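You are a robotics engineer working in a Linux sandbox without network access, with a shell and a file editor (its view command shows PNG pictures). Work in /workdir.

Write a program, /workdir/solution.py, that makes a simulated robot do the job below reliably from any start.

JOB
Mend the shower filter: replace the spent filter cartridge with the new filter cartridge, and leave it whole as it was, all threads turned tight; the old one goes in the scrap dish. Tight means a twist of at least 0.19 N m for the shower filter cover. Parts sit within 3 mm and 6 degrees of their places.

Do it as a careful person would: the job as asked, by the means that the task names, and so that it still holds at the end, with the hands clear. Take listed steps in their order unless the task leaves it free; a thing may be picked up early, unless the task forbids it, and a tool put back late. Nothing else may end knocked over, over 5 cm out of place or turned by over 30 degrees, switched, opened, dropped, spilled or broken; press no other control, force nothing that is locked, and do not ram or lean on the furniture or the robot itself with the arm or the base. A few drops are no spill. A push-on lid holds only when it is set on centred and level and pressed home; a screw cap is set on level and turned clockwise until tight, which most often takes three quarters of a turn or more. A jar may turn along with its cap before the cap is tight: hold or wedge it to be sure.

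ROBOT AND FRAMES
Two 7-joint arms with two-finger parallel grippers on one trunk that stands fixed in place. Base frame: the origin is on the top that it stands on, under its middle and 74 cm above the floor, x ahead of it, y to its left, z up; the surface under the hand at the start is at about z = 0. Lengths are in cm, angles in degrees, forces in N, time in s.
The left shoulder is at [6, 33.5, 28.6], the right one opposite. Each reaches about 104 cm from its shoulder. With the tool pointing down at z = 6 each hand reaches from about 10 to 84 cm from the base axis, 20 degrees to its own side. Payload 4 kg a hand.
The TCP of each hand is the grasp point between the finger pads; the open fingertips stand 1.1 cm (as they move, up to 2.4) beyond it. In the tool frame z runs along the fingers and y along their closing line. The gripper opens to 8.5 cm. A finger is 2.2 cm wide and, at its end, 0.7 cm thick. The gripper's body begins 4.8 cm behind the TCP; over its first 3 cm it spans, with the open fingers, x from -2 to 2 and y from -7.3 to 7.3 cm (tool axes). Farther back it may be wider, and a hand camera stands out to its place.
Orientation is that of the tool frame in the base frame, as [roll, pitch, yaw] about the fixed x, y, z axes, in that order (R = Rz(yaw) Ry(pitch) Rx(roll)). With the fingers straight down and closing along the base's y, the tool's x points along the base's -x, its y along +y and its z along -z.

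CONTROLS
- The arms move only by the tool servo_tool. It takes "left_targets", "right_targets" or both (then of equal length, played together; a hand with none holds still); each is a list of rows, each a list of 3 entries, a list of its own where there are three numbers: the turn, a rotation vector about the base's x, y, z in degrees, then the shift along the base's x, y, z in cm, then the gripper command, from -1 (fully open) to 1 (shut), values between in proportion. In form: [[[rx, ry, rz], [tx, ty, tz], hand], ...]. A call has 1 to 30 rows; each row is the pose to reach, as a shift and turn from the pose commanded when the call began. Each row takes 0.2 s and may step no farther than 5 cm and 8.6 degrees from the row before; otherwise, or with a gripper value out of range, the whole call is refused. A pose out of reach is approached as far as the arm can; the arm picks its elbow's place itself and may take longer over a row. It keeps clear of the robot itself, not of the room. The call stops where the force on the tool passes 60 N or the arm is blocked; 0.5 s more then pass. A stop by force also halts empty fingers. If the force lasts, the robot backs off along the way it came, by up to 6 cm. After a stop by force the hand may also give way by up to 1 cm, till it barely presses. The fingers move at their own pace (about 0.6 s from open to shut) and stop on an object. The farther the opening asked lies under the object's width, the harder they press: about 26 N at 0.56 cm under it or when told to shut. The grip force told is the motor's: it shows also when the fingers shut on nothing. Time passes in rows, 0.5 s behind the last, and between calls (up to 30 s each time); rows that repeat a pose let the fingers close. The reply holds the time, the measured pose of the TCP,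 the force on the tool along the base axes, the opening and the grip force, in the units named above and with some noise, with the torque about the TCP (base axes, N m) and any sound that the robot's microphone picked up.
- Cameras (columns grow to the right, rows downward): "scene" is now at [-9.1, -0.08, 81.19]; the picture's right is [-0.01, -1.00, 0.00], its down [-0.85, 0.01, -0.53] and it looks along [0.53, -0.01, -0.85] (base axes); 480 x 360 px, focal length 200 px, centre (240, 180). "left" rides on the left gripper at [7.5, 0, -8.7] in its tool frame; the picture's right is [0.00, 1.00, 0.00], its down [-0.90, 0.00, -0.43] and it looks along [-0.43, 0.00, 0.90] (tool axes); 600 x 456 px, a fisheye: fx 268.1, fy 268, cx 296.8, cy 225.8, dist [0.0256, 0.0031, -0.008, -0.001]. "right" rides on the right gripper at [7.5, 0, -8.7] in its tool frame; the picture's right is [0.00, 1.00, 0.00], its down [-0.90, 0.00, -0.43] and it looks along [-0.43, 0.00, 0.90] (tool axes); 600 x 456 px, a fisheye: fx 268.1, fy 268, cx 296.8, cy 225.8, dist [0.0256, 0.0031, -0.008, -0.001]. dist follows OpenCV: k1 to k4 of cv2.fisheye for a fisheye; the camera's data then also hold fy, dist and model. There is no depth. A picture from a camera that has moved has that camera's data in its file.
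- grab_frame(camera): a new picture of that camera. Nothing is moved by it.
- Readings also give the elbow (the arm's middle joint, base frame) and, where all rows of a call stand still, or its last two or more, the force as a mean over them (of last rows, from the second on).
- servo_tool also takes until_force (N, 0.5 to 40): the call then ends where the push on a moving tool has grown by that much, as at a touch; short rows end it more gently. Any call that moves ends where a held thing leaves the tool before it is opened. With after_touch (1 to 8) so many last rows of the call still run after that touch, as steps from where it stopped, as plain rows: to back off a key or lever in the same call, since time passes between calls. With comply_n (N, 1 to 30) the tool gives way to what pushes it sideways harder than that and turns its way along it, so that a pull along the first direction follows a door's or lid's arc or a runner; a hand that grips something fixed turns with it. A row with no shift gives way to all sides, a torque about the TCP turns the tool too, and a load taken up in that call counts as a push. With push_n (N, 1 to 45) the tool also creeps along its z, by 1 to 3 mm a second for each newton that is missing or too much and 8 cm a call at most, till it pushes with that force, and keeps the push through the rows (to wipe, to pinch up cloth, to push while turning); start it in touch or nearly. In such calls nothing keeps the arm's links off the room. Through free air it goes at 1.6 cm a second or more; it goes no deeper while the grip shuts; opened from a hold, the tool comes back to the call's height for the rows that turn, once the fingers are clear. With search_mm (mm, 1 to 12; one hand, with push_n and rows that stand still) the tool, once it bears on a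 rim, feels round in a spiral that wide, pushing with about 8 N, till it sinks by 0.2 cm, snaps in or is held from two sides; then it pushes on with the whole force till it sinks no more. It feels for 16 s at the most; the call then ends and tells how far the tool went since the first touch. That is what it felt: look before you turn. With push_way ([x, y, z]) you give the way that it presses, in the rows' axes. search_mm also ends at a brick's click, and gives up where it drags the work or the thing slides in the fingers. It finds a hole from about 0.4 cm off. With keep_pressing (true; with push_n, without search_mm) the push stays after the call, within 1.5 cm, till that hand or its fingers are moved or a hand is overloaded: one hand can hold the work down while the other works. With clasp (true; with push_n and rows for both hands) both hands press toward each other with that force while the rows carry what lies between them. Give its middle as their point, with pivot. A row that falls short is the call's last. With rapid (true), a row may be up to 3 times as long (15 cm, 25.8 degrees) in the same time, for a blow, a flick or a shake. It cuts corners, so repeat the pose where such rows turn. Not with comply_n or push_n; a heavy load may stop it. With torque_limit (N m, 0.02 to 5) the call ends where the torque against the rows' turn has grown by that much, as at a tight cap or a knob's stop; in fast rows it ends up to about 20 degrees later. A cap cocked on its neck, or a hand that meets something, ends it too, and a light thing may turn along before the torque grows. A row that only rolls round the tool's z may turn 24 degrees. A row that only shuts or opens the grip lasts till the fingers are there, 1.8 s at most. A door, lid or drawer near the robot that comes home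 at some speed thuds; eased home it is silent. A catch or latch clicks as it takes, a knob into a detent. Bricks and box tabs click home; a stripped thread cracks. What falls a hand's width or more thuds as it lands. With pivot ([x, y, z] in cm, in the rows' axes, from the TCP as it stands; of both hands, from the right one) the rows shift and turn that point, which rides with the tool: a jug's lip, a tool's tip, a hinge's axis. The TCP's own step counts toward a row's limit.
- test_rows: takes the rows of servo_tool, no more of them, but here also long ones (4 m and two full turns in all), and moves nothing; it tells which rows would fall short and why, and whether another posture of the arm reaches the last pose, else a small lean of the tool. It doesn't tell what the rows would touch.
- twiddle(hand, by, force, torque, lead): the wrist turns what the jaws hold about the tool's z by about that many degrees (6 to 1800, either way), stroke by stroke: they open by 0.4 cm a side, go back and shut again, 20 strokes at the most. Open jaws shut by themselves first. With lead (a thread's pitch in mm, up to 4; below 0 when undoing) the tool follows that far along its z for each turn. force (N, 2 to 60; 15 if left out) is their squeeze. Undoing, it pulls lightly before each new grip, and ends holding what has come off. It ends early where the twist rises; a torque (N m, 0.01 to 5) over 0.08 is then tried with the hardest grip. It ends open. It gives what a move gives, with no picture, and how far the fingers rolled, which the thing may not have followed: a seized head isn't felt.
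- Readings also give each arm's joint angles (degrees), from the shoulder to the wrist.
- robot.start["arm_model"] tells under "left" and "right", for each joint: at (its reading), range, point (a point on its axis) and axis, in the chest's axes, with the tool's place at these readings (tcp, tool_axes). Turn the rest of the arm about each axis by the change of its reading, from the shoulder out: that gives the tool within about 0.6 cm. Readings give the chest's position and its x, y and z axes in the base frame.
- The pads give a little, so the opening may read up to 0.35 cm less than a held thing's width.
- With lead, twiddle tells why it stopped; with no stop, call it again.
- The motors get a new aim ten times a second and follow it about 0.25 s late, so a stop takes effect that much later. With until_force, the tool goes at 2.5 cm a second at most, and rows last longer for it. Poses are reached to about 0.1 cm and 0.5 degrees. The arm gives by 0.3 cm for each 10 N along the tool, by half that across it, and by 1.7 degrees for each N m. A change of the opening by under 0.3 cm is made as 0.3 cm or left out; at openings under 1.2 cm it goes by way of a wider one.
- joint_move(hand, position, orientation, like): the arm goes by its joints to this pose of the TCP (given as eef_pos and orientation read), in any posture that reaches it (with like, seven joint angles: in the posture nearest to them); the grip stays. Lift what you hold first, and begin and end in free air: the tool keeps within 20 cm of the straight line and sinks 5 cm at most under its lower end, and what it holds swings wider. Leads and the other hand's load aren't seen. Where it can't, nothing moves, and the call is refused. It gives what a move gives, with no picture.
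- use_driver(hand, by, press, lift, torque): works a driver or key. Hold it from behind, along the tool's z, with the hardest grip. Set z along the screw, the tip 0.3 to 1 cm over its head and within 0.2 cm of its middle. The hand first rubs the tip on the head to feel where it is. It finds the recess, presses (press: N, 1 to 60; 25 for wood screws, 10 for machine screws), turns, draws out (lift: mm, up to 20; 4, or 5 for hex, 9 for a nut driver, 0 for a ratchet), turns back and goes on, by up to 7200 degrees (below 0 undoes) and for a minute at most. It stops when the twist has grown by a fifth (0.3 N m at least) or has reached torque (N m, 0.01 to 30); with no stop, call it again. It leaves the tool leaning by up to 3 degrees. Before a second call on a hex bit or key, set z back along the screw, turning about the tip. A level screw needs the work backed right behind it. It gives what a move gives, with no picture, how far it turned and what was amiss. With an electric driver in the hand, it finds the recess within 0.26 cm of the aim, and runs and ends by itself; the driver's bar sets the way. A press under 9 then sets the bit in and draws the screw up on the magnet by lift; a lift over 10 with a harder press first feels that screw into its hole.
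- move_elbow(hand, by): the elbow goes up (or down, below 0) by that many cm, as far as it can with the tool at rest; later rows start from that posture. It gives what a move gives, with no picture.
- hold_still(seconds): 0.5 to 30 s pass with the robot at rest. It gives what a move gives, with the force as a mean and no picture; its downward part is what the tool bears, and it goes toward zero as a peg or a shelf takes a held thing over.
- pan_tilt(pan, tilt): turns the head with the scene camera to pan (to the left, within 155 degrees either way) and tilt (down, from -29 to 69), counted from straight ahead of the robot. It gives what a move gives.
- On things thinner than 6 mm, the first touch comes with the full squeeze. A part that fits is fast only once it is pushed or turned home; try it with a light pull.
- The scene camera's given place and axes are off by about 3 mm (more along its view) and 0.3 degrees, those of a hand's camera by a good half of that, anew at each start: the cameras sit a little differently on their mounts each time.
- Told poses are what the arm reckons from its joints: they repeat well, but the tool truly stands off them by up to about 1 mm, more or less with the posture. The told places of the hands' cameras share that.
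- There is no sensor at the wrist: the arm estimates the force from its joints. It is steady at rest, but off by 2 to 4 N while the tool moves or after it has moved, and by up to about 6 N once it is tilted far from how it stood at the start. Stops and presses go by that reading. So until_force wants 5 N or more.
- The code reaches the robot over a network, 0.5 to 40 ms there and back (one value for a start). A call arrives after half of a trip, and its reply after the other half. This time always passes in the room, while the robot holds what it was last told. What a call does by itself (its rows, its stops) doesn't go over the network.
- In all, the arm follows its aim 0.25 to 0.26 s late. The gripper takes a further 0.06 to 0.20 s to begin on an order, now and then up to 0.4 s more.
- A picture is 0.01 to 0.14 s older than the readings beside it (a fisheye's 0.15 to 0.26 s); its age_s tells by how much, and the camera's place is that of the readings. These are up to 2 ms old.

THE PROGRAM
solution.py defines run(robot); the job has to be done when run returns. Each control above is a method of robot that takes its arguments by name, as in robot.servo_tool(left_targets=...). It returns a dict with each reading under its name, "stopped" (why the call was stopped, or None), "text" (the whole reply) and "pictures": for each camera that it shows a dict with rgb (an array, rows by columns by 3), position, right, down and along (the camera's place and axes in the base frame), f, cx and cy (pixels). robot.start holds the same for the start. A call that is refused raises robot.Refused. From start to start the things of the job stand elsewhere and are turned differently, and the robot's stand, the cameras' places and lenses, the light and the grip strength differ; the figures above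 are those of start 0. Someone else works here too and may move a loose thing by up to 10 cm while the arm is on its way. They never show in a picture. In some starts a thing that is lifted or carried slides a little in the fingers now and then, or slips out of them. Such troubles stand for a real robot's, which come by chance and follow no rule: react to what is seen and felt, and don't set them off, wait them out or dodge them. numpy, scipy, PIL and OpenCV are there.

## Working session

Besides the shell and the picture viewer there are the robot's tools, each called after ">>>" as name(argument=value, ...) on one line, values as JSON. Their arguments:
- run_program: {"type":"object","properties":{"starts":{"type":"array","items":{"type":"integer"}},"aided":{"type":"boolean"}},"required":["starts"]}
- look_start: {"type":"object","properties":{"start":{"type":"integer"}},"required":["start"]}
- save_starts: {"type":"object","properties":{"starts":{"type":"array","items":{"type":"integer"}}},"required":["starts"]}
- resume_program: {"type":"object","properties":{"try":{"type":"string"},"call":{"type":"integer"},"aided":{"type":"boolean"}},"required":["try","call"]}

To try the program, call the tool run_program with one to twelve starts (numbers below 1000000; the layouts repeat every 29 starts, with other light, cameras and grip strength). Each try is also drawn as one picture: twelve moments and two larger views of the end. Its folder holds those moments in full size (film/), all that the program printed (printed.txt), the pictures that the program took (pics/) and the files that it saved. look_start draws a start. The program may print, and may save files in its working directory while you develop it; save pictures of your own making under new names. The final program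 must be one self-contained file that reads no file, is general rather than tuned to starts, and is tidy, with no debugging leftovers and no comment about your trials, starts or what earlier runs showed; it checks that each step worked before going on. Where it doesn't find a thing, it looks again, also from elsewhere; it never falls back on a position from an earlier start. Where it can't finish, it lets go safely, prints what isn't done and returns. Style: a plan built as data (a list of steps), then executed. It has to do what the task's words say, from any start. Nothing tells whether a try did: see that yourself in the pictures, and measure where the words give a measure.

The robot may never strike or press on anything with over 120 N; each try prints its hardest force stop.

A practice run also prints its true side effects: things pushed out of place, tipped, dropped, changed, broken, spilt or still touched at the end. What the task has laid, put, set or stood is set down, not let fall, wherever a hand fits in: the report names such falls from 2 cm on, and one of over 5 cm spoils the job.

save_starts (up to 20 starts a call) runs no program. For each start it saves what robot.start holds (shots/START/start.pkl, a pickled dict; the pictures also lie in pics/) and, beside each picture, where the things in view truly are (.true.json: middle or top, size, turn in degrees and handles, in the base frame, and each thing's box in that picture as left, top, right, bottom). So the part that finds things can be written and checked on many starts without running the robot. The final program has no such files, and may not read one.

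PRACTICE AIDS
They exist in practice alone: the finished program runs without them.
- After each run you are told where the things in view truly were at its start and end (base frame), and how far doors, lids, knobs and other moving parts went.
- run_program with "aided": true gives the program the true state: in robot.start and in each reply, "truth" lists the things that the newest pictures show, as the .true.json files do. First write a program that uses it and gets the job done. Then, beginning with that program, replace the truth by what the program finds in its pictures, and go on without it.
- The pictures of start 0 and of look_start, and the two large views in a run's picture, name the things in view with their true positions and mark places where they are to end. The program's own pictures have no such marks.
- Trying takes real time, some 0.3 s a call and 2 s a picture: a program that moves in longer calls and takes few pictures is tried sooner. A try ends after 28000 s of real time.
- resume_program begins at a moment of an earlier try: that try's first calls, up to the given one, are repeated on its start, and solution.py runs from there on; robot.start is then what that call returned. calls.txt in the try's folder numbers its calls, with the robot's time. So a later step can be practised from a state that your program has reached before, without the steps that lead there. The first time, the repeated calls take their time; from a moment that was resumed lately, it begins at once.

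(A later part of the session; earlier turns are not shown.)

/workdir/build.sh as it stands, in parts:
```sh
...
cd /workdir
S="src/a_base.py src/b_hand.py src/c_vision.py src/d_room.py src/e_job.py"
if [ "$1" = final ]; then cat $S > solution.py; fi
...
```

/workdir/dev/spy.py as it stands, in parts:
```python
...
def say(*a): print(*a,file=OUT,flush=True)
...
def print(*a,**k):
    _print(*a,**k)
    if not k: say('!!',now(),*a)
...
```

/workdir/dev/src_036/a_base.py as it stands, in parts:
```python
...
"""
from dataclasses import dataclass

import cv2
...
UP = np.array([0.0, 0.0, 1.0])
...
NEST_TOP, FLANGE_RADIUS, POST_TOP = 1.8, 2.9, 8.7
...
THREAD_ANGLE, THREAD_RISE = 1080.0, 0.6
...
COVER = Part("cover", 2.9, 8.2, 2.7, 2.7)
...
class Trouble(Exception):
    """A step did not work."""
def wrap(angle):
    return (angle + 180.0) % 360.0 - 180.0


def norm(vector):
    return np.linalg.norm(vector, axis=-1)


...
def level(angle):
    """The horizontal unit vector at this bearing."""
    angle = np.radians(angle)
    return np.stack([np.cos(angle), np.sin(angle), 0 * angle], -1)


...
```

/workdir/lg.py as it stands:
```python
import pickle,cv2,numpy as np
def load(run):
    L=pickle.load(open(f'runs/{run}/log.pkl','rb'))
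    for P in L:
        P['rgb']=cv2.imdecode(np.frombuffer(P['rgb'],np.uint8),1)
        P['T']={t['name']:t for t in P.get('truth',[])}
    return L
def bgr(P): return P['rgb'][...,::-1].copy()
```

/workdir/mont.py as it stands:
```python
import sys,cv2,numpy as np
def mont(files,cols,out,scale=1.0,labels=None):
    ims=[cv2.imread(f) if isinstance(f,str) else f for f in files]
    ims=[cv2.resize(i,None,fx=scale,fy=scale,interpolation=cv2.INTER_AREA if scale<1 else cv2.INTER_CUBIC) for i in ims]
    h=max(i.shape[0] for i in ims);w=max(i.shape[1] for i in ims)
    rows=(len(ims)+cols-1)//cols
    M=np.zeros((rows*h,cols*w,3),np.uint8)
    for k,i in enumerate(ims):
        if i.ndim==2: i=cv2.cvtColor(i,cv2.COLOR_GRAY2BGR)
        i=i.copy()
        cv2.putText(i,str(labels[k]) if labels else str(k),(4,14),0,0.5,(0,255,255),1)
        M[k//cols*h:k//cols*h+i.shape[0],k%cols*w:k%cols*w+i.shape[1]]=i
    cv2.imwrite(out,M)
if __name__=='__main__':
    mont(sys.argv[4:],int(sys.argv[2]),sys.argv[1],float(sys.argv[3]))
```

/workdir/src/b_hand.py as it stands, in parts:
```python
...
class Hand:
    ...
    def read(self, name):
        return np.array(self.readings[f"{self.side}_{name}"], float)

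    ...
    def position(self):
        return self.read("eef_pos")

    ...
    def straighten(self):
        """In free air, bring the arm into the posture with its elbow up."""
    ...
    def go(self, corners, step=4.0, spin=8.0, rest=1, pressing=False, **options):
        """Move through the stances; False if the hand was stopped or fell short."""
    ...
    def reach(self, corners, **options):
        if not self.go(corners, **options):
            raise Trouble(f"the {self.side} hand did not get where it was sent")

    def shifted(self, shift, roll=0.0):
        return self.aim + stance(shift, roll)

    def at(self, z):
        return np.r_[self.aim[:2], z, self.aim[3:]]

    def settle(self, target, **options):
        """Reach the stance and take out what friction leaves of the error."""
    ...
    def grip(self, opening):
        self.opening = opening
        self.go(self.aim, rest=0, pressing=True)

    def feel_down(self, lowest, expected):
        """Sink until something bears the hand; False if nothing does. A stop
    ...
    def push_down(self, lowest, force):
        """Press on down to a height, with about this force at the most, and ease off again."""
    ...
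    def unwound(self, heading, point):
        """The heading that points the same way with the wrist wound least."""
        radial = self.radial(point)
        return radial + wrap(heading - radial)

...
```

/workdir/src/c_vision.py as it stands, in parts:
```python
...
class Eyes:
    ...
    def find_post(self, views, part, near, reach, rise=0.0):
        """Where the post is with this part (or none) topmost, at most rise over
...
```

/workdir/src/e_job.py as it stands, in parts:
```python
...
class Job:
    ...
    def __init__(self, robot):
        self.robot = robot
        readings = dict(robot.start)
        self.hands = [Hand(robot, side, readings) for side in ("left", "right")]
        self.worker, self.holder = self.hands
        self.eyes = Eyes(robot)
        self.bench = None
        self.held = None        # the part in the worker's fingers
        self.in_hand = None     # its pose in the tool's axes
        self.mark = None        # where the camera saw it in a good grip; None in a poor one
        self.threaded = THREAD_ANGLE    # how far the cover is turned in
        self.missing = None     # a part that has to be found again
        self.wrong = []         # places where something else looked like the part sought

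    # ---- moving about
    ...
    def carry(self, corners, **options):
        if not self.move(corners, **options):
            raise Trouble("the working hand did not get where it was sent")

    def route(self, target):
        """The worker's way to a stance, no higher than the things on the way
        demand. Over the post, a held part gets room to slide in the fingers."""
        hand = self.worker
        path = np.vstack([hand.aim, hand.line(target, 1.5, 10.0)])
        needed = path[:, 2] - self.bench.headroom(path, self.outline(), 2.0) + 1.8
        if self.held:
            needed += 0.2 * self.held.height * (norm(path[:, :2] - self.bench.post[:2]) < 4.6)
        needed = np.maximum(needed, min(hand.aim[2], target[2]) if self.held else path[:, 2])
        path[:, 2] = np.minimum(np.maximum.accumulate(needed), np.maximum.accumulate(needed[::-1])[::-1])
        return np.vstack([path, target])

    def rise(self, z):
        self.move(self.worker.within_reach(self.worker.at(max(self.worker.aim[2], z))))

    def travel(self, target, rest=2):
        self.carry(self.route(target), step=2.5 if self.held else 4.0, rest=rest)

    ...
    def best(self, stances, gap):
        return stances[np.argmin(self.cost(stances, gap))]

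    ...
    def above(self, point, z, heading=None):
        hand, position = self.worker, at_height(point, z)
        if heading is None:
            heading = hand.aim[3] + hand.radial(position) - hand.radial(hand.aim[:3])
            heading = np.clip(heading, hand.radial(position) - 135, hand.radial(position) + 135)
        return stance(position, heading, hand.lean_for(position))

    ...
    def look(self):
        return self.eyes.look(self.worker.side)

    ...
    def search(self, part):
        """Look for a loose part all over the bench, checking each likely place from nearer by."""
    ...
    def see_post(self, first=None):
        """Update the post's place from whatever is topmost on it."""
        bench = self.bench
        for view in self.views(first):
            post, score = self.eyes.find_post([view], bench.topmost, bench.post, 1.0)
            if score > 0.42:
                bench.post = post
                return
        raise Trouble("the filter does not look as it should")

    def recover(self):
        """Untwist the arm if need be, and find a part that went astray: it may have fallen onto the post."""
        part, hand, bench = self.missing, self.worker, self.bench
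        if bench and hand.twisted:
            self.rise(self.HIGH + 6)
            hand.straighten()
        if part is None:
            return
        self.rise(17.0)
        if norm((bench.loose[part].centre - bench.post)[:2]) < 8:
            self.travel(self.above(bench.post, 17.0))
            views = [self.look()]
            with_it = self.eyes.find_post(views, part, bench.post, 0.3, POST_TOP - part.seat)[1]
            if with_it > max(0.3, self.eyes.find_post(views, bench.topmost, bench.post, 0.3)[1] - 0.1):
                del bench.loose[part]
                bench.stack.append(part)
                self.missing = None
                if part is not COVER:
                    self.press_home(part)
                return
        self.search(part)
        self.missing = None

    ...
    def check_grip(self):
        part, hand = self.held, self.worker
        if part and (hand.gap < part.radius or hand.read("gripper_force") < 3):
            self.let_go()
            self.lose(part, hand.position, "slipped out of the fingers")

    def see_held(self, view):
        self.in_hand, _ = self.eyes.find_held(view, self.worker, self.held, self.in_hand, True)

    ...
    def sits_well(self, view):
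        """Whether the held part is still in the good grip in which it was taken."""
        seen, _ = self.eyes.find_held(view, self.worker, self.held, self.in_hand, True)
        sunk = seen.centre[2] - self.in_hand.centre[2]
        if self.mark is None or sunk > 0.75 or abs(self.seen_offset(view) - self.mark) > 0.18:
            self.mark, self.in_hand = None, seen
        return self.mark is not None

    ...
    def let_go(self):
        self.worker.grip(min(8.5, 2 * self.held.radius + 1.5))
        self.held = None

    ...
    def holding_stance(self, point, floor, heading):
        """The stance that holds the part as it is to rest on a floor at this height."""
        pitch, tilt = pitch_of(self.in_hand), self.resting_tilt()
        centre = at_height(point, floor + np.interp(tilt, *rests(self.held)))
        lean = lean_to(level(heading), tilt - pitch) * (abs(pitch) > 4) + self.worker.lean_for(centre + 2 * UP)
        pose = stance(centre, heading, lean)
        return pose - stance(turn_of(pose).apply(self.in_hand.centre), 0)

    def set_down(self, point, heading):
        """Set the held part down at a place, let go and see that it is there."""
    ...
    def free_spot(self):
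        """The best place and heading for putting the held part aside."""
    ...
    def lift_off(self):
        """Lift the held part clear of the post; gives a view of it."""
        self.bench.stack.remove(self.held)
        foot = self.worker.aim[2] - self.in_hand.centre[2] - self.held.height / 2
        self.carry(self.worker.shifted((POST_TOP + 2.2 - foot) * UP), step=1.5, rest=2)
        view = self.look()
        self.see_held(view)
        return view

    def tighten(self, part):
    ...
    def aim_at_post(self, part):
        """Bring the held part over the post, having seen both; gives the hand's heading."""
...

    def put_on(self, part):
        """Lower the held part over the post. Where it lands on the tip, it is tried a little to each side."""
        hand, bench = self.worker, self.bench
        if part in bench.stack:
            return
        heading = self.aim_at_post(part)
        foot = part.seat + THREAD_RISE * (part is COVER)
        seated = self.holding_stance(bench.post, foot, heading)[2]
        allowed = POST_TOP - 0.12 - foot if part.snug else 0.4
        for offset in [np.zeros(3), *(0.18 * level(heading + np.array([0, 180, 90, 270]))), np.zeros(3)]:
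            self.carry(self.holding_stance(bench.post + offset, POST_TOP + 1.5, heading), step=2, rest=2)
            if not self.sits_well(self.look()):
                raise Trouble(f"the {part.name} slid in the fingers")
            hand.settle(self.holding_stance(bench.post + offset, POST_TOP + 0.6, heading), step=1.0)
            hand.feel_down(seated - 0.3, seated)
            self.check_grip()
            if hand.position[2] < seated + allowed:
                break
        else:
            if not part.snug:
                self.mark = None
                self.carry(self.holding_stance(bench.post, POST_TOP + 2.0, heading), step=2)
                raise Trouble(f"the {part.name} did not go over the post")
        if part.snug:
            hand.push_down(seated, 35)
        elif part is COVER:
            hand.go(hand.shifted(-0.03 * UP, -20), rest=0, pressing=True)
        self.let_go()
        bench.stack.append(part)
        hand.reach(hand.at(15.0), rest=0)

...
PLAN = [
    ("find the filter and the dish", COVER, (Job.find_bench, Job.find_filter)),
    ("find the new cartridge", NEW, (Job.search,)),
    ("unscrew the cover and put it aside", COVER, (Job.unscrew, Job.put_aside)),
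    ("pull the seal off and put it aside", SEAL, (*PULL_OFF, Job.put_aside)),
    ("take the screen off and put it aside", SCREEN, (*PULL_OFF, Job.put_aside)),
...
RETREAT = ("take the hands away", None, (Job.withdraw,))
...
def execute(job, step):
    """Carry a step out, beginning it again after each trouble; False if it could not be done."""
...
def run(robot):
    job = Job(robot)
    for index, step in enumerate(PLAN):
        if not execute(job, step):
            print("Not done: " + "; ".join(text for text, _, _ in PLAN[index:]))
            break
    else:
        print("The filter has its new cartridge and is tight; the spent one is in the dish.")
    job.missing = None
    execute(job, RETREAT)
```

>>> run_program(starts=[22,6,70], aided=true)

```text
start 22: the program ran to its end; ended at 328 s after 209 calls; force stops 2, the hardest at 77 N; side effects: sf base was pushed out of place; sf cover is still touched; picture: runs/047_start22/film.png
truly, at the start (base frame, cm): new filter cartridge middle [36.9, -18.9, 2.9], turned 124.0 degrees; shower filter cover middle [26.0, -14.9, 6.8], turned 0.0 degrees; scrap top [68.0, -14.3, 1.3], turned 0.0 degrees; shower filter leaflet middle [37.7, 9.0, 13.3], turned -4.0 degrees; shower filter work board middle [44.0, -12.5, 0.9], turned 0.0 degrees; scrap dish middle [68.0, -14.3, 2.2], turned 0.0 degrees; shower filter base middle [26.0, -14.9, 4.8], turned 0.0 degrees
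truly, at the end (base frame, cm): new filter cartridge middle [37.0, -18.9, 2.9], turned 123.0 degrees; shower filter cover middle [39.2, -16.5, 11.3], turned -19.0 degrees; scrap top [67.9, -14.3, 1.3], turned 0.0 degrees; shower filter base middle [39.1, -16.7, 8.7], turned -1.0 degrees; shower filter work board middle [43.9, -12.4, 0.9], turned 0.0 degrees; shower filter leaflet middle [37.7, 9.0, 13.3], turned -4.0 degrees; scrap dish middle [67.9, -14.3, 2.2], turned 0.0 degrees
screw: the cover did not come tight on its seat
screw: the cover slid in the fingers
screw: the filter does not look as it should
screw: the filter does not look as it should
screw: the filter does not look as it should
screw: the filter does not look as it should
screw: the filter does not look as it should
Not done: screw
take the hands away: the working hand did not get where it was sent
take the hands away: the working hand did not get where it was sent
take the hands away: the working hand did not get where it was sent
take the hands away: the working hand did not get where it was sent
take the hands away: the working hand did not get where it was sent
take the hands away: the working hand did not get where it was sent
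take the hands away: the working hand did not get where it was sent

start 6: the program ran to its end; ended at 332 s after 184 calls; force stops 0; side effects: none; picture: runs/047_start6/film.png
truly, at the start (base frame, cm): new filter cartridge middle [21.1, 0.8, 2.9], turned -18.0 degrees; shower filter cover middle [20.1, 19.0, 6.8], turned -90.0 degrees; scrap top [20.7, -23.0, 1.3], turned -90.0 degrees; shower filter leaflet middle [48.2, -5.9, 13.3], turned -90.0 degrees; shower filter work board middle [22.5, 1.0, 0.9], turned -90.0 degrees; shower filter base middle [20.1, 19.0, 4.8], turned -90.0 degrees; scrap dish middle [20.7, -23.0, 2.2], turned -90.0 degrees
truly, at the end (base frame, cm): new filter cartridge middle [21.1, 0.9, 2.9], turned -17.0 degrees; shower filter cover middle [20.0, 19.0, 6.8], turned -65.0 degrees; scrap top [20.6, -22.9, 1.3], turned -90.0 degrees; shower filter base middle [20.0, 19.0, 4.8], turned -91.0 degrees; shower filter work board middle [22.4, 1.0, 0.9], turned -90.0 degrees; shower filter leaflet middle [48.2, -5.9, 13.3], turned -90.0 degrees
screw: the cover did not come tight on its seat
The filter has its new cartridge and is tight; the spent one is in the dish.

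start 70: the program ran to its end; ended at 320 s after 173 calls; force stops 0; side effects: none; picture: runs/047_start70/film.png
truly, at the start (base frame, cm): new filter cartridge middle [42.9, 0.7, 2.9], turned 15.0 degrees; shower filter cover middle [55.8, -13.5, 6.8], turned 135.0 degrees; scrap top [25.7, 15.8, 1.3], turned 135.0 degrees; shower filter leaflet middle [28.4, -26.4, 13.3], turned 143.0 degrees; shower filter base middle [55.8, -13.5, 4.8], turned 135.0 degrees; shower filter work board middle [41.4, -2.5, 0.9], turned 135.0 degrees; scrap dish middle [25.7, 15.8, 2.2], turned 135.0 degrees
truly, at the end (base frame, cm): new filter cartridge middle [42.9, 0.7, 2.9], turned 15.0 degrees; shower filter cover middle [55.9, -13.5, 6.8], turned -136.0 degrees; scrap top [25.7, 15.8, 1.3], turned 135.0 degrees; shower filter base middle [55.9, -13.5, 4.8], turned 134.0 degrees; shower filter work board middle [41.4, -2.5, 0.9], turned 135.0 degrees; shower filter leaflet middle [28.4, -26.4, 13.3], turned 143.0 degrees
screw: the cover did not come tight on its seat
The filter has its new cartridge and is tight; the spent one is in the dish.
```

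```bash
cd /workdir && for d in runs/047_*; do echo $d; sed -n '/== screw/,$p' $d/trace.txt | grep "stroke\|^!!\|tighten\|base_shows" | cut -c1-130; done
```

```text
runs/047_start22
   135.9 #15 stroke<stroke -285 True yaw 103 T 0.08 grip 29 gap 5.80
   148.0 #15 feel_down<tighten True over 0.43
   159.2 #16 stroke<stroke 285 True yaw 29 T -0.06 grip 29 gap 5.80
   170.5 #16 stroke<stroke 285 True yaw -48 T -0.14 grip 28 gap 5.72
   182.0 #16 stroke<stroke 285 True yaw -124 T -0.16 grip 29 gap 5.76
   193.8 #16 stroke<stroke 285 True yaw 161 T -0.14 grip 29 gap 5.80
   199.7 #16 stroke<stroke -90 True yaw 71 T 0.00 grip 29 gap 5.76
   208.5 #16 stroke<stroke 285 True yaw -3 T -0.05 grip 29 gap 5.68
   211.2 #17 base_shows<unscrew True 0.40 0.14
!! 211.2 screw: the cover did not come tight on its seat
!! 250.2 screw: the cover slid in the fingers
!! 285.6 screw: the filter does not look as it should
!! 293.6 screw: the filter does not look as it should
!! 301.8 screw: the filter does not look as it should
!! 309.9 screw: the filter does not look as it should
!! 318.0 screw: the filter does not look as it should
!! 318.0 Not done: screw
!! 320.8 take the hands away: the working hand did not get where it was sent
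!! 322.0 take the hands away: the working hand did not get where it was sent
!! 323.1 take the hands away: the working hand did not get where it was sent
!! 324.3 take the hands away: the working hand did not get where it was sent
!! 325.6 take the hands away: the working hand did not get where it was sent
!! 326.8 take the hands away: the working hand did not get where it was sent
!! 328.0 take the hands away: the working hand did not get where it was sent
runs/047_start6
   134.5 #15 stroke<stroke -285 True yaw 1 T -0.14 grip 30 gap 5.79
   146.5 #15 stroke<stroke -285 True yaw 77 T 0.03 grip 29 gap 5.73
   157.5 #15 feel_down<tighten True over 0.26
   170.7 #16 stroke<stroke 285 True yaw 2 T -0.13 grip 30 gap 5.73
   182.2 #16 stroke<stroke 285 True yaw -73 T -0.12 grip 29 gap 5.79
   193.8 #16 stroke<stroke 285 True yaw -153 T 0.11 grip 29 gap 5.68
   205.4 #16 stroke<stroke 285 True yaw 132 T -0.06 grip 30 gap 5.79
   211.5 #16 stroke<stroke -90 True yaw 44 T 0.09 grip 29 gap 5.73
   221.3 #16 stroke<stroke 285 True yaw -31 T -0.14 grip 29 gap 5.79
   223.9 #17 base_shows<unscrew True 0.40 0.14
!! 223.9 screw: the cover did not come tight on its seat
   280.8 #25 stroke<stroke -285 True yaw -9 T -0.01 grip 29 gap 5.73
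   292.4 #25 stroke<stroke -285 True yaw 66 T 0.11 grip 30 gap 5.79
   304.1 #25 stroke<stroke -285 True yaw 141 T -0.03 grip 30 gap 5.76
   316.2 #25 stroke<stroke -285 True yaw -65 T 0.46 grip 30 gap 5.79
   322.3 #25 stroke<stroke -60 False yaw -63 T 0.00 grip 30 gap 5.68
   329.7 #25 feel_down<tighten True over -0.03
!! 330.4 The filter has its new cartridge and is tight; the spent one is in the dish.
runs/047_start70
   135.1 #15 stroke<stroke -285 True yaw -109 T 0.19 grip 24 gap 5.71
   146.8 #15 stroke<stroke -285 True yaw -34 T 0.18 grip 24 gap 5.81
   158.3 #15 feel_down<tighten True over 0.28
   169.4 #16 stroke<stroke 285 True yaw -109 T -0.03 grip 24 gap 5.81
   181.2 #16 stroke<stroke 285 True yaw 176 T -0.03 grip 23 gap 5.68
   192.9 #16 stroke<stroke 285 True yaw 105 T 0.02 grip 23 gap 5.71
   204.4 #16 stroke<stroke 285 True yaw 31 T 0.16 grip 24 gap 5.81
   210.2 #16 stroke<stroke -90 True yaw -58 T 0.06 grip 24 gap 5.71
   219.4 #16 stroke<stroke 285 True yaw -136 T 0.09 grip 22 gap 5.71
   222.1 #17 base_shows<unscrew True 0.52 0.23
!! 222.1 screw: the cover did not come tight on its seat
   268.4 #25 stroke<stroke -285 True yaw -79 T 0.10 grip 24 gap 5.81
   280.0 #25 stroke<stroke -285 True yaw -4 T 0.05 grip 24 gap 5.75
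   291.5 #25 stroke<stroke -285 True yaw 71 T 0.15 grip 24 gap 5.68
   303.1 #25 stroke<stroke -285 True yaw -137 T 0.29 grip 24 gap 5.75
   310.8 #25 stroke<stroke -60 False yaw -135 T 0.03 grip 24 gap 5.75
   318.0 #25 feel_down<tighten True over 0.03
!! 318.7 The filter has its new cartridge and is tight; the spent one is in the dish.
```

```bash
cd /workdir && sed -n '/base_shows<unscrew/,$p' runs/047_start22/trace.txt | sed -n '/211.2/,$p' | grep -v find_dish | cut -c1-250 | head -70; python3 - <<'E'
exec(open('dev/vw.py').read())
L=load('047_start22')
idx=list(range(16,min(len(L),32)))
mont([bgr(L[i]) for i in idx],4,'v/a.png',0.62,['%d %s %.0f'%(i,L[i]['tag'],L[i]['time']) for i in idx])
for i in idx: print(i,{k[-8:]:(v['centre'],v['tilt']) for k,v in L[i]['T'].items() if k in('shower filter base','shower filter cover','filter seal')})
E
```

```text
   211.2 #17 find_held<see_held cover free [-0.11 -0.    0.69] pitch 0 s 0.56 was [-0.06 -0.    0.48] true (array([0.03, 0.01, 0.57]), 0)
   211.2 #17 base_shows<unscrew True 0.40 0.14
!! 211.2 screw: the cover did not come tight on its seat
   211.2 #17 free_spot<pick_up [ 37.38 -10.69] 75
   214.1 #17 travel<set_down J [ 85.  55.  59.  86. -50.  67. -92.]
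   216.8 #17 feel_down<set_down True over -0.16
   219.2 #18 find_loose<sight cover n1 [ 37.34 -10.58   5.  ] tilt 0 dir 0 s 0.61 err [-0.16  0.02  0.  ] tilt 0
   221.0 #19 find_loose<refresh cover n1 [ 37.32 -10.65   5.  ] tilt 0 dir 0 s 0.78 err [-0.18 -0.05  0.  ] tilt 0
   221.0 #19 find_loose<sight cover n1 [ 37.32 -10.66   5.  ] tilt 0 dir 0 s 0.78 err [-0.18 -0.06  0.  ] tilt 0
   224.0 #19 travel<grasp J [ 85.  51.  60.  83. -45.  73. -95.]
   224.0 #20 find_loose<sight cover n2 [ 37.32 -10.62   5.  ] tilt 0 dir 0 s 0.69 err [-0.18 -0.02  0.  ] tilt 0
   233.2 #20 close_on<grasp cover gap 5.68 force 29 at [ 37.29 -10.58   5.54  75.04   0.     0.  ]
   233.2 #21 find_held<seen_offset cover x [0.04 0.   0.54] pitch -0 s 0.48 was [-0.03 -0.    0.54] true (array([ 0.08, -0.05,  0.54]), 0)
   234.7 #22 find_held<sits_well cover free [-0.05 -0.    0.67] pitch -0 s 0.54 was [-0.03 -0.    0.54] true (array([0.1 , 0.04, 0.5 ]), 0)
   234.7 #22 find_held<seen_offset cover x [0.05 0.   0.54] pitch -0 s 0.51 was [-0.03 -0.    0.54] true (array([0.1 , 0.04, 0.5 ]), 0)
   237.7 #22 travel<aim_at_post J [ 101.   50.   59.   79.  -43.   75. -100.]
   237.7 #23 find_held<sits_well cover free [-0.1  -0.    1.26] pitch -1 s 0.55 was [-0.03 -0.    0.54] true (array([0.05, 0.05, 1.04]), 0)
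   237.7 #23 find_held<seen_offset cover x [0.19 0.   0.54] pitch -0 s 0.37 was [-0.03 -0.    0.54] true (array([0.05, 0.05, 1.04]), 0)
   237.7 #23 find_post<see_post seal [ 25.71 -14.77] 0.91 err [-0.09  0.03 -4.8 ] tilt 0
   239.5 #24 find_held<sits_well cover free [-0.1 -0.   1.2] pitch -1 s 0.58 was [-0.03 -0.    0.54] true (array([ 0.01, -0.  ,  1.08]), 0)
   239.5 #24 find_held<seen_offset cover x [0.17 0.   0.54] pitch -0 s 0.38 was [-0.03 -0.    0.54] true (array([ 0.01, -0.  ,  1.08]), 0)
   248.5 #24 feel_down<put_on True over 0.53
   MOVED shower filter base [25.8, -14.8, 4.8] [25.8, -14.5, 11.2] 0
   250.2 #25 find_held<sits_well cover free [-0.05 -0.    1.22] pitch -0 s 0.56 was [-0.03 -0.    0.54] true (array([ 0.07, -0.02,  1.09]), 0)
   250.2 #25 find_held<seen_offset cover x [0.34 0.   0.54] pitch -0 s 0.37 was [-0.03 -0.    0.54] true (array([ 0.07, -0.02,  1.09]), 0)
!! 250.2 screw: the cover slid in the fingers
   250.2 #25 free_spot<pick_up [ 37.38 -10.69] 60
   256.5 #25 feel_down<set_down True over 2.26
   MOVED shower filter base [25.8, -14.5, 11.2] [37.4, -10.6, 4.8] 0
   259.4 #26 find_loose<sight cover n1 [ 36.56 -11.78   5.  ] tilt 0 dir 0 s 0.60 err [-0.84 -1.18 -2.4 ] tilt 0
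   261.1 #27 find_loose<refresh cover n1 [ 37.3  -11.11   6.48] tilt 6 dir 87 s 0.62 err [-0.1  -0.51 -0.92] tilt 0
   261.1 #27 find_loose<sight cover n1 [ 37.39 -11.15   6.41] tilt 7 dir 97 s 0.61 err [-0.01 -0.55 -0.99] tilt 0
   264.1 #27 travel<grasp J [ 84.  43.  55.  90. -45.  64. -77.]
   264.1 #28 find_loose<sight cover n2 [ 37.28 -10.64   7.25] tilt 1 dir -12 s 0.69 err [-0.12 -0.04 -0.15] tilt 0
   274.2 #28 close_on<grasp cover gap 5.68 force 28 at [ 37.31 -10.57   7.77  60.04   0.     0.  ]
   274.2 #29 find_held<seen_offset cover x [-0.08 -0.    0.58] pitch -0 s 0.62 was [-0.05  0.    0.58] true (array([0.14, 0.06, 0.43]), 0)
   MOVED shower filter base [37.4, -10.5, 4.8] [37.3, -10.5, 7.3] 0
   275.7 #30 find_held<sits_well cover free [-0.03 -0.    0.54] pitch -0 s 0.62 was [-0.05  0.    0.58] true (array([0.14, 0.06, 0.37]), 0)
   275.7 #30 find_held<seen_offset cover x [-0.07 -0.    0.58] pitch -0 s 0.61 was [-0.05  0.    0.58] true (array([0.14, 0.06, 0.37]), 0)
   278.7 #30 travel<aim_at_post J [ 100.   49.   57.   79.  -41.   74. -102.]
   MOVED shower filter base [37.3, -10.5, 7.3] [23.3, -19.0, 12.7] 0
   278.7 #31 find_held<sits_well cover free [-0.03 -0.    0.58] pitch -1 s 0.58 was [-0.05  0.    0.58] true (array([0.11, 0.05, 0.41]), 0)
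   278.7 #31 find_held<seen_offset cover x [-0.06 -0.    0.58] pitch -0 s 0.57 was [-0.05  0.    0.58] true (array([0.11, 0.05, 0.41]), 0)
   278.7 #31 find_post<see_post seal [ 26.71 -14.93] -0.05 err [  3.41   4.07 -12.7 ] tilt 0
   280.8 #31 travel<views J [ 108.   43.   61.   84.  -38.   75. -105.]
   MOVED shower filter base [23.3, -19.0, 12.7] [18.9, -16.5, 16.7] 0
   282.4 #32 travel<views J [ 101.   49.   58.   79.  -42.   74. -101.]
   282.4 #32 find_post<see_post seal [ 24.91 -14.41] -0.04 err [  6.01   2.09 -16.7 ] tilt 0
   284.1 #32 travel<views J [  93.   50.   56.   66.  -40.   83. -103.]
   MOVED shower filter base [18.9, -16.5, 16.7] [27.6, -21.5, 16.6] 0
   285.6 #33 travel<views J [ 101.   49.   57.   79.  -42.   74. -101.]
   285.6 #33 find_post<see_post seal [ 27.13 -15.74] -0.07 err [ -0.47   5.76 -16.6 ] tilt 0
!! 285.6 screw: the filter does not look as it should
   286.8 #33 travel<aim_at_post J [ 100.   49.   57.   79.  -42.   74. -101.]
   MOVED shower filter base [27.6, -21.5, 16.6] [23.3, -19.0, 12.6] 0
   286.8 #34 find_held<sits_well cover free [-0.04 -0.    0.58] pitch -1 s 0.58 was [-0.05  0.    0.58] true (array([ 0.08, -0.02,  0.47]), 0)
   286.8 #34 find_held<seen_offset cover x [-0.07 -0.    0.58] pitch -0 s 0.57 was [-0.05  0.    0.58] true (array([ 0.08, -0.02,  0.47]), 0)
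   286.8 #34 find_post<see_post seal [ 26.62 -14.86] -0.05 err [  3.32   4.14 -12.6 ] tilt 0
   288.8 #34 travel<views J [ 109.   43.   61.   84.  -38.   75. -104.]
   MOVED shower filter base [23.3, -19.0, 12.6] [18.9, -16.5, 16.7] 0
   290.3 #35 travel<views J [ 100.   49.   57.   79.  -41.   74. -101.]
   290.3 #35 find_post<see_post seal [ 24.8  -14.43] -0.05 err [  5.9    2.07 -16.7 ] tilt 0
   292.1 #35 travel<views J [  93.   51.   57.   66.  -41.   83. -103.]
   MOVED shower filter base [18.9, -16.5, 16.7] [27.6, -21.5, 16.6] 0
   293.6 #36 travel<views J [ 101.   49.   58.   79.  -42.   74. -101.]
   293.6 #36 find_post<see_post seal [ 27.18 -15.8 ] -0.06 err [ -0.42   5.7  -16.6 ] tilt 0
!! 293.6 screw: the filter does not look as it should
   294.7 #36 travel<aim_at_post J [ 101.   49.   58.   79.  -42.   74. -101.]
   MOVED shower filter base [27.6, -21.5, 16.6] [23.3, -19.0, 12.6] 0
   294.7 #37 find_held<sits_well cover free [-0.03 -0.    0.57] pitch -1 s 0.59 was [-0.05  0.    0.58] true (array([0.11, 0.04, 0.38]), 0)
16 {'er cover': ([25.9, -14.8, 7.2], 0), 'ter base': ([25.9, -14.8, 4.8], 0)}
17 {'er cover': ([25.9, -14.8, 14.9], 0), 'ter base': ([25.8, -14.8, 4.8], 0)}
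18 {'ter seal': ([25.8, -14.8, 8.1], 0), 'er cover': ([37.5, -10.6, 5.0], 0), 'ter base': ([25.8, -14.8, 4.8], 0)}
19 {'ter seal': ([25.8, -14.8, 8.1], 0), 'er cover': ([37.5, -10.6, 5.0], 0), 'ter base': ([25.8, -14.8, 4.8], 0)}
20 {'ter seal': ([25.8, -14.8, 8.1], 0), 'er cover': ([37.5, -10.6, 5.0], 0), 'ter base': ([25.8, -14.8, 4.8], 0)}
21 {'ter seal': ([25.8, -14.8, 8.1], 0), 'er cover': ([37.3, -10.5, 5.0], 0), 'ter base': ([25.8, -14.8, 4.8], 0)}
22 {'er cover': ([37.4, -10.5, 7.5], 0), 'ter base': ([25.8, -14.8, 4.8], 0)}
23 {'ter seal': ([25.8, -14.8, 8.1], 0), 'er cover': ([23.4, -19.1, 14.6], 0), 'ter base': ([25.8, -14.8, 4.8], 0)}
24 {'er cover': ([25.8, -14.7, 13.7], 0), 'ter base': ([25.8, -14.8, 4.8], 0)}
25 {'er cover': ([25.8, -14.5, 13.8], 0), 'ter base': ([25.8, -14.5, 11.2], 0)}
26 {'er cover': ([37.4, -10.6, 7.4], 0), 'ter base': ([37.4, -10.6, 4.8], 0)}
27 {'er cover': ([37.4, -10.6, 7.4], 0), 'ter base': ([37.4, -10.6, 4.8], 0)}
28 {'er cover': ([37.4, -10.6, 7.4], 0), 'ter base': ([37.4, -10.6, 4.8], 0)}
29 {'er cover': ([37.4, -10.5, 7.4], 0), 'ter base': ([37.4, -10.5, 4.8], 0)}
30 {'er cover': ([37.4, -10.5, 9.9], 0), 'ter base': ([37.3, -10.5, 7.3], 0)}
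31 {'er cover': ([23.3, -19.0, 15.3], 0), 'ter base': ([23.3, -19.0, 12.7], 0)}
```

View /workdir/v/a.png

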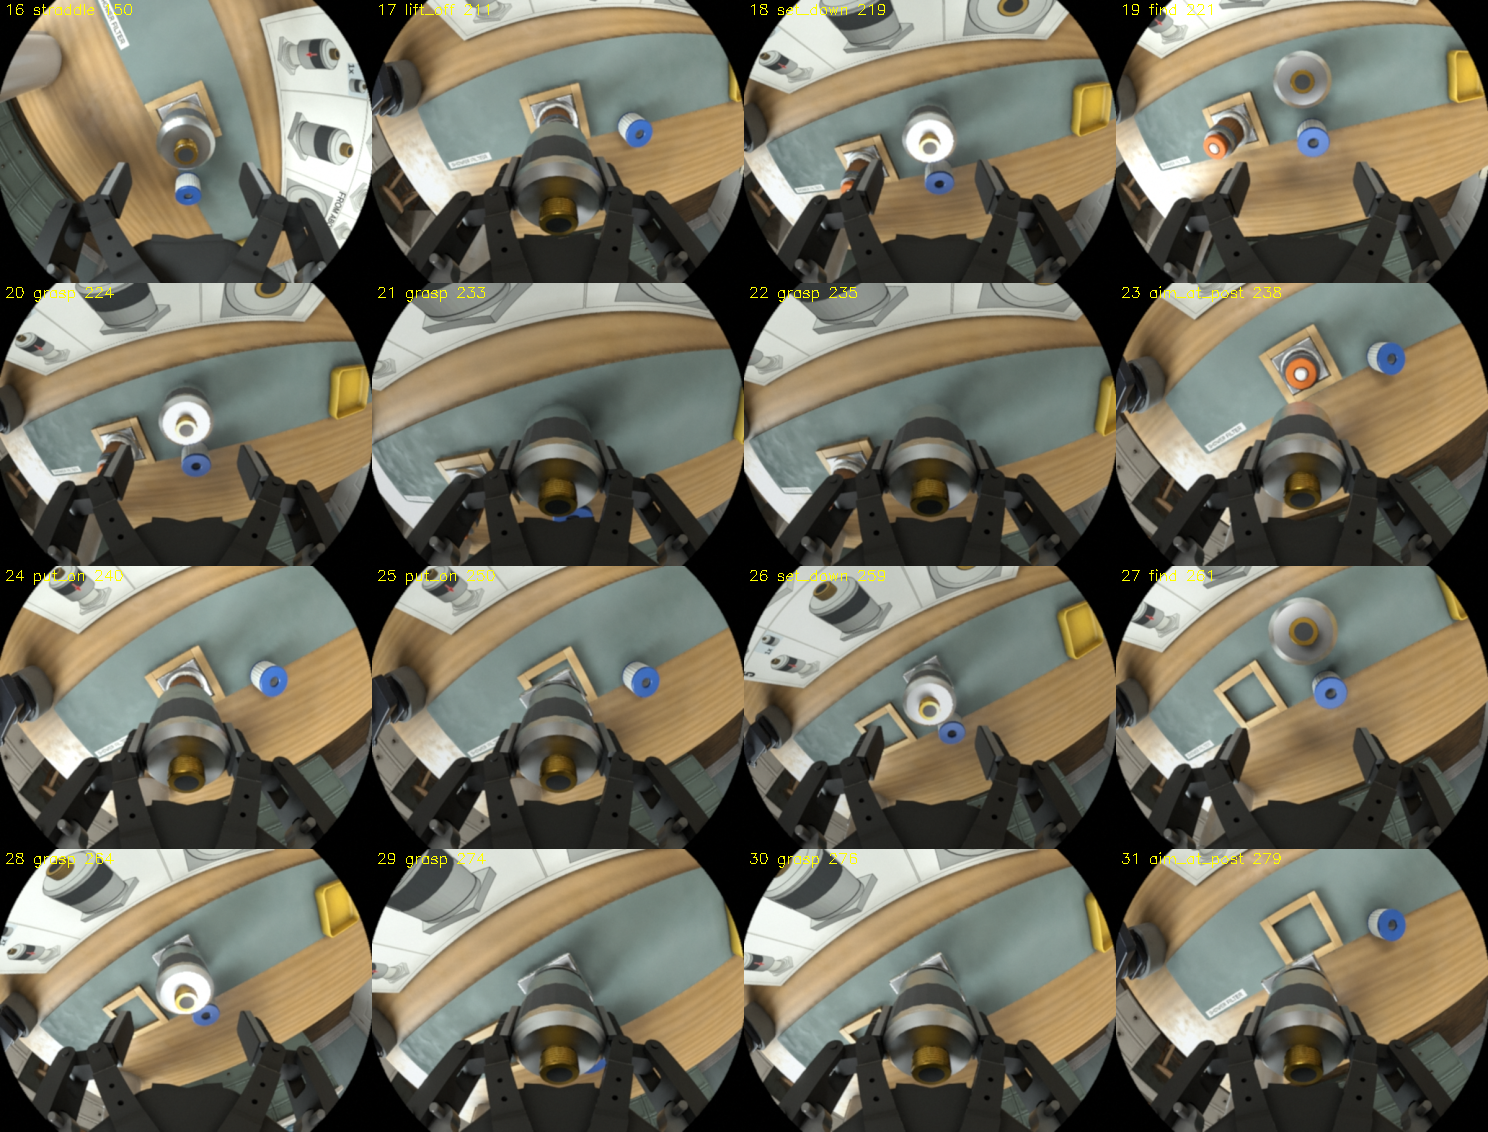

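```bash
cd /workdir && python3 - <<'E'
import glob,re,collections,numpy as np
D=collections.defaultdict(list)
for f in glob.glob('runs/0*/trace.txt'):
    if int(f[5:8])<29: continue
    step=''
    for l in open(f):
        if l.startswith('=='): step=' '.join(l.split()[1:4])
        m=re.search(r'feel_down<put_on \w+ over (\S+)',l)
        if m: D[step].append(float(m[1]))
for k,v in D.items(): print(k,len(v),np.round(sorted(v),2).tolist())
E
```

```text
screw 100.6 1 [0.04]
fit the new 66 [2.92, 4.84, 5.53, 5.57, 5.59, 5.61, 5.61, 5.61, 5.62, 5.63, 5.63, 5.63, 5.64, 5.64, 5.64, 5.64, 5.64, 5.64, 5.65, 5.65, 5.65, 5.65, 5.65, 5.65, 5.66, 5.66, 5.66, 5.66, 5.66, 5.67, 5.67, 5.67, 5.67, 5.67, 5.67, 5.68, 5.68, 5.68, 5.68, 5.68, 5.68, 5.68, 5.69, 5.69, 5.69, 5.69, 5.69, 5.69, 5.7, 5.7, 5.7, 5.7, 5.7, 5.7, 5.71, 5.71, 5.71, 5.71, 5.71, 5.73, 6.36, 6.36, 6.38, 6.39, 6.4, 6.4]
put the screen 75 [-0.05, -0.05, -0.04, -0.04, -0.03, -0.03, -0.03, -0.03, -0.03, -0.03, -0.03, -0.03, -0.03, -0.02, -0.02, -0.02, -0.02, -0.02, -0.02, -0.02, -0.02, -0.02, -0.02, -0.02, -0.02, -0.01, -0.01, -0.01, -0.01, -0.01, -0.01, -0.01, -0.01, -0.01, -0.01, -0.01, -0.01, 0.0, -0.0, 0.0, 0.0, 0.0, 0.0, 0.0, -0.0, 0.01, 0.01, 0.01, 0.01, 0.01, 0.01, 0.01, 0.02, 0.02, 0.02, 0.02, 0.02, 0.03, 0.11, 0.14, 0.22, 1.7, 1.7, 1.74, 1.74, 1.76, 1.76, 1.76, 1.76, 1.77, 1.81, 1.83, 1.86, 1.87, 1.89]
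put the seal 61 [0.13, 0.25, 0.36, 0.37, 0.43, 0.48, 0.51, 0.52, 0.52, 0.53, 0.55, 0.56, 0.57, 0.63, 0.65, 0.67, 0.68, 0.69, 0.69, 0.69, 0.69, 0.71, 0.71, 0.71, 0.72, 0.72, 0.72, 0.73, 0.73, 0.74, 0.74, 0.74, 0.76, 0.79, 0.79, 0.79, 0.79, 0.8, 0.8, 0.8, 0.8, 0.8, 0.8, 0.81, 0.81, 0.82, 0.83, 0.83, 0.83, 0.83, 0.84, 0.85, 0.85, 0.85, 0.85, 0.85, 0.87, 0.87, 0.88, 0.89, 0.97]
screw the cover 60 [-0.06, -0.03, -0.02, -0.01, -0.01, -0.0, -0.0, 0.0, -0.0, 0.0, 0.0, -0.0, -0.0, 0.01, 0.01, 0.01, 0.01, 0.01, 0.01, 0.02, 0.02, 0.02, 0.02, 0.02, 0.02, 0.02, 0.02, 0.03, 0.03, 0.03, 0.03, 0.03, 0.03, 0.03, 0.03, 0.03, 0.03, 0.04, 0.04, 0.04, 0.04, 0.04, 0.04, 0.04, 0.04, 0.04, 0.04, 0.04, 0.05, 0.05, 0.06, 0.06, 0.07, 0.07, 0.09, 0.1, 0.1, 0.11, 0.13, 0.17]
screw 100.0 1 [-0.02]
screw 297.5 1 [0.04]
screw 99.2 1 [0.03]
screw 295.2 1 [0.01]
screw 92.9 1 [0.01]
screw 87.6 1 [0.04]
screw 87.9 1 [0.03]
screw 285.2 1 [0.07]
screw 97.6 3 [0.01, 0.09, 0.53]
screw 300.8 1 [0.01]
screw 91.9 1 [-0.02]
screw 284.4 1 [0.05]
screw 93.1 2 [0.04, 0.17]
screw 98.7 1 [0.11]
screw 89.5 2 [0.01, 0.04]
```

```bash
cd /workdir && f=$(grep -l "put_on True over 6.3" runs/0*/trace.txt); echo $f; grep -v "find_dish\|refresh" $f | grep -B6 -A22 -m1 "put_on True over 6.[34]" | cut -c1-190; for f in $(grep -l "put_on True over 1.[78]" runs/0[34]*/trace.txt); do echo $f $(sed -n '/== put the screen/,/== put the seal/p' $f | grep "feel_down<put_on" | sed 's/.*over//' | tr '\n' ' '); done
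```

```text
runs/037_start6/trace.txt
   332.7 #38 close_on<grasp new cartridge gap 4.00 force 30 at [25.96 30.1   4.42 90.43 -0.    0.  ]
   332.7 #39 find_held<seen_offset new cartridge x [0.04 0.   1.55] pitch 0 s 0.76 was [-0.02 -0.    1.55] true (array([-0.11, -0.1 ,  1.55]), 0)
   334.2 #40 find_held<seen_offset new cartridge x [0.02 0.   1.55] pitch 0 s 0.82 was [-0.02 -0.    1.55] true (array([-0.07, -0.08,  1.55]), 0)
   337.1 #41 find_held<seen_offset new cartridge x [0.03 0.   1.55] pitch 0 s 0.81 was [-0.02 -0.    1.55] true (array([-0.12, -0.06,  1.52]), 0)
   337.1 #41 find_post<see_post None [19.75 18.95] 0.77 err [-0.05  0.35 -5.2 ] tilt 9
   338.8 #42 find_held<seen_offset new cartridge x [-0.01 -0.    1.55] pitch 0 s 0.76 was [-0.02 -0.    1.55] true (array([-0.07, -0.05,  1.51]), 0)
   342.8 #42 feel_down<put_on True over 6.40
   343.9 #43 find_held<seen_offset new cartridge x [-0.04 -0.    1.55] pitch 0 s 0.76 was [-0.02 -0.    1.55] true (array([-0.15, -0.05,  1.49]), 0)
   347.9 #43 feel_down<put_on True over 6.40
   349.0 #44 find_held<seen_offset new cartridge x [0.02 0.   1.55] pitch 0 s 0.75 was [-0.02 -0.    1.55] true (array([-0.11, -0.02,  1.52]), 0)
   353.1 #44 feel_down<put_on True over 6.36
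   354.1 #45 find_held<seen_offset new cartridge x [0.02 0.   1.55] pitch 0 s 0.77 was [-0.02 -0.    1.55] true (array([-0.16, -0.09,  1.55]), 0)
   358.2 #45 feel_down<put_on True over 6.39
   359.3 #46 find_held<seen_offset new cartridge x [-0.03 -0.    1.55] pitch 0 s 0.79 was [-0.02 -0.    1.55] true (array([-0.12, -0.08,  1.56]), 0)
   363.3 #46 feel_down<put_on True over 6.38
   364.4 #47 find_held<seen_offset new cartridge x [0.04 0.   1.55] pitch 0 s 0.77 was [-0.02 -0.    1.55] true (array([-0.09, -0.04,  1.54]), 0)
   370.1 #47 feel_down<put_on True over 6.36
   381.7 #47 push_down<put_on over 2.79
   389.9 #47 feel_down<press_home True over 5.57
   393.8 #47 push_down<press_home over 5.98
   401.8 #47 go<push_down right ok False p [19.85 18.93 14.57] F [-0.1  1.   1.3] J [76. 39.  2. 81. -1. 60. 17.] stopped in row 1 (right hand): the held thing left the tool; the commanded p
   401.8 #47 push_down<press_home over 5.33
!! 403.6 fit the new cartridge: the new cartridge is not on its seat
   MOVED shower filter base [19.8, 18.7, 5.2] [19.8, 19.0, 4.8] 0
   405.6 #48 find_post<recover new cartridge [20.4  19.74] 0.60 err [ 0.6   0.74 -4.8 ] tilt 0
   405.6 #48 find_post<recover None [20.42 19.21] 0.21 err [ 0.62  0.21 -4.8 ] tilt 0
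   410.9 #48 feel_down<press_home True over 5.51
   414.6 #48 go<push_down right ok False p [19.74 18.95 14.63] F [2.3 1.1 2.4] J [76. 39.  1. 81. -1. 59. 16.] stopped in row 1 (right hand): the held thing left the tool; the commanded pose
   414.6 #48 push_down<press_home over 5.92
runs/033_start12/trace.txt 1.70 1.87 0.02
runs/039_start58/trace.txt 1.74 1.83 0.11
runs/040_start61/trace.txt 1.70 1.74 1.81 -0.02
runs/040_start71/trace.txt 1.76 1.76 1.76 0.00
runs/044_start16/trace.txt 1.76 1.77 1.86 1.89 -0.02
```

```bash
cd /workdir && python3 - <<'E'
p='src/e_job.py'; s=open(p).read()
def rep(old,new):
    global s
    assert s.count(old)==1,(s.count(old),old); s=s.replace(old,new)
rep(s[s.index('    def put_on(self, part):'):s.index('        if part.snug:\n            hand.push_down(seated, 35)')],
'''    def put_on(self, part):
        """Lower the held part over the post. Where it lands on top, it is tried a little
        to each side; from any deeper it is not lifted again, as it might take the base along."""
        hand, bench = self.worker, self.bench
        if part in bench.stack:
            return
        heading = self.aim_at_post(part)
        foot = part.seat + THREAD_RISE * (part is COVER)
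        seated = self.holding_stance(bench.post, foot, heading)[2]
        allowed = POST_TOP + 0.2 - foot if part.snug else 1.4
        for offset in [np.zeros(3), *(0.18 * level(heading + np.array([0, 180, 90, 270]))), np.zeros(3)]:
            self.carry(self.holding_stance(bench.post + offset, POST_TOP + 1.5, heading), step=2, rest=2)
            if not self.sits_well(self.look()):
                raise Trouble(f"the {part.name} slid in the fingers")
            with suppress(Trouble):     # a part that slides now meets the post early
                hand.settle(self.holding_stance(bench.post + offset, POST_TOP + 0.6, heading), step=1.0)
            hand.feel_down(seated - 0.3, seated)
            self.check_grip()
            if hand.position[2] > seated + allowed and not self.sits_well(self.look()):
                seated = self.holding_stance(bench.post, foot, heading)[2]
            if hand.position[2] < seated + allowed:
                break
        else:
            self.askew = True
            raise Trouble(f"the {part.name} did not go over the post")
''')
rep('''        """Lift the held part clear of the post; gives a view of it."""
        self.bench.stack.remove(self.held)
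        foot = self.worker.aim[2] - self.in_hand.centre[2] - self.held.height / 2
        self.carry(self.worker.shifted((POST_TOP + 2.2 - foot) * UP), step=1.5, rest=2)
        view = self.look()
        self.see_held(view)
        return view
''','''        """Lift the held part clear of the post, and farther if it slides; gives a view of it."""
        hand = self.worker
        self.bench.stack.remove(self.held)
        for _ in range(3):
            depth = self.in_hand.centre[2]
            self.carry(hand.at(POST_TOP + 2.2 + self.held.height / 2 + depth), step=1.5, rest=2)
            view = self.look()
            self.see_held(view)
            if self.in_hand.centre[2] < depth + 0.75:
                break
        return view
''')
rep('''            post, score = self.eyes.find_post([view], bench.topmost, bench.post, 1.0)
            if score > 0.42:
                bench.post = post
                return
        raise Trouble("the filter does not look as it should")
''','''            post, score = self.eyes.find_post([view], bench.topmost, bench.post, 1.0)
            if score > 0.42 and (self.askew or norm(post - bench.post) < 0.55):
                bench.post = post
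                return
        self.askew = True
        raise Trouble("the filter does not look as it should")

    def reseat_base(self):
        """Pinch the post along and across the board: a base that hangs on the rim of its nest then drops back in."""
        hand, bench = self.worker, self.bench
        if self.held:
            self.set_down(*self.free_spot())
        hand.opening = 7.0
        for turn in (0, 90):
            headings = hand.unwound(bench.direction + turn + np.array([0, 180]), bench.post)
            self.travel(self.best(np.array([self.above(bench.post, 13.5, heading) for heading in headings]), 7.0), rest=0)
            hand.settle(hand.at(6.8), step=1.5, until_force=15)
            hand.grip(0.0)
            hand.grip(7.0)
            hand.reach(hand.at(13.5), rest=2)
        self.see_post()
        self.askew = False
''')
rep('''        """Untwist the arm if need be, and find a part that went astray: it may have fallen onto the post."""
        part, hand, bench = self.missing, self.worker, self.bench
        if bench and hand.twisted:
            self.rise(self.HIGH + 6)
            hand.straighten()
        if part is None:
            return
        self.rise(17.0)
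''','''        """Put right what a trouble has left: a twisted arm, a part gone astray, a base knocked askew."""
        if self.bench and self.worker.twisted:
            self.rise(self.HIGH + 6)
            self.worker.straighten()
        if self.missing:
            self.find_missing(self.missing)
        if self.askew:
            self.reseat_base()

    def find_missing(self, part):
        """Look for a part that went astray: it may have fallen onto the post."""
        bench = self.bench
        self.rise(17.0)
''')
rep('''        self.missing = None     # a part that has to be found again
''','''        self.missing = None     # a part that has to be found again
        self.askew = False      # whether the base seems to have been knocked out of its seat
''')
rep('''        if self.held:
            self.set_down(*self.free_spot())
        if self.bench:
            self.rise(26.0)
''','''        """Leave whatever is still held on the bench, and lift the hand."""
        with suppress(Trouble):
            if self.held:
                self.set_down(*self.free_spot())
        if self.held:
            self.worker.feel_down(2.0, 2.0)
            self.let_go()
        if self.bench:
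            self.rise(26.0)
''')
rep('''    job.missing = None
    execute(job, RETREAT)''','''    job.missing, job.askew = None, False
    execute(job, RETREAT)''')
open(p,'w').write(s)
p='src/a_base.py'; s=open(p).read()
rep('from dataclasses import dataclass\n','from contextlib import suppress\nfrom dataclasses import dataclass\n')
open(p,'w').write(s)
E
python3 - <<'E'
import glob,re,numpy as np
J=[]
for f in glob.glob('/workdir/runs/0*/trace.txt'):
    if int(f.split('/')[-2][:3])<29: continue
    last=None
    for l in open(f):
        m=re.search(r'calibrate<\S+ \[\s*(\S+)\s+(\S+)',l) or re.search(r'find_post<see_post .*?\[\s*(\S+)\s+(\S+?)\s*\] (\S+)',l)
        if m:
            p=np.array([float(m[1]),float(m[2])])
            if len(m.groups())==3 and float(m[3])<0.42: continue
            if last is not None: J.append((round(float(np.linalg.norm(p-last)),2),f.split('/')[-2],l.split()[0]))
            last=p
J.sort(); print(len(J),np.percentile([j[0] for j in J],[50,90,99]),J[-16:])
E
cat > dev/t_askew.py <<'E'

# ---- set the base on its nest's rim, then reseat it
def base_truth(s):
    s.look(); t=T['shower filter base']; return t['centre'],t['tilt'],t['yaw']
def stage(s,part):
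    hand,bench=s.worker,s.bench; rng=np.random.default_rng(int(bench.post[0]*100)+len(bench.stack))
    for k in range(5):
        if s.held: s.set_down(*s.free_spot())
        hand.opening=7.0
        s.travel(s.above(bench.post,13.5)); s.see_post()
        hand.settle(hand.at(6.8),step=1.5); hand.grip(0.0)
        way=bench.direction+rng.integers(4)*90+rng.choice([0,0,0,45]); far=rng.uniform(0.3,0.6)
        hand.reach(hand.shifted(1.2*UP)); hand.reach(hand.shifted(far*level(way))); hand.go(hand.shifted(-0.25*UP))
        hand.grip(7.0); hand.reach(hand.at(13.5),rest=2)
        a=base_truth(s); good=bench.post
        post,score=s.eyes.find_post([s.look()],bench.topmost,bench.post,1.0)
        s.askew=True
        try: s.reseat_base()
        except Trouble as t: say('TW trouble',t)
        say('TW n%d way %.0f far %.2f'%(len(bench.stack),wrap(way-bench.direction),far),a,'jump %.2f s %.2f'%(norm(post-good),score),'->',base_truth(s))
        for again in range(2):
            if T['shower filter base']['centre'][2]>4.9:
                s.askew=True
                try: s.reseat_base()
                except Trouble as t: say('TW trouble',t)
                say('TW    again',base_truth(s))
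PLAN[3:]=[("askew",None,(stage,)),*PLAN[3:6],("askew",None,(stage,))]
E
./build.sh test dev/t_askew.py
```

```text
669 [0.08 0.14 0.21] [(0.18, '039_start66', '332.6'), (0.18, '040_start81', '279.2'), (0.18, '044_start80', '405.4'), (0.19, '037_start23', '123.8'), (0.2, '037_start3', '161.0'), (0.2, '039_start65', '125.1'), (0.2, '040_start73', '357.4'), (0.21, '036_start26', '185.4'), (0.21, '037_start6', '337.1'), (0.21, '039_start66', '282.3'), (0.22, '044_start73', '165.0'), (0.23, '037_start25', '460.7'), (0.23, '039_start86', '375.6'), (0.23, '045_start1003', '326.1'), (0.25, '033_start12', '351.6'), (0.3, '037_start6', '497.5')]
1732 solution.py
```

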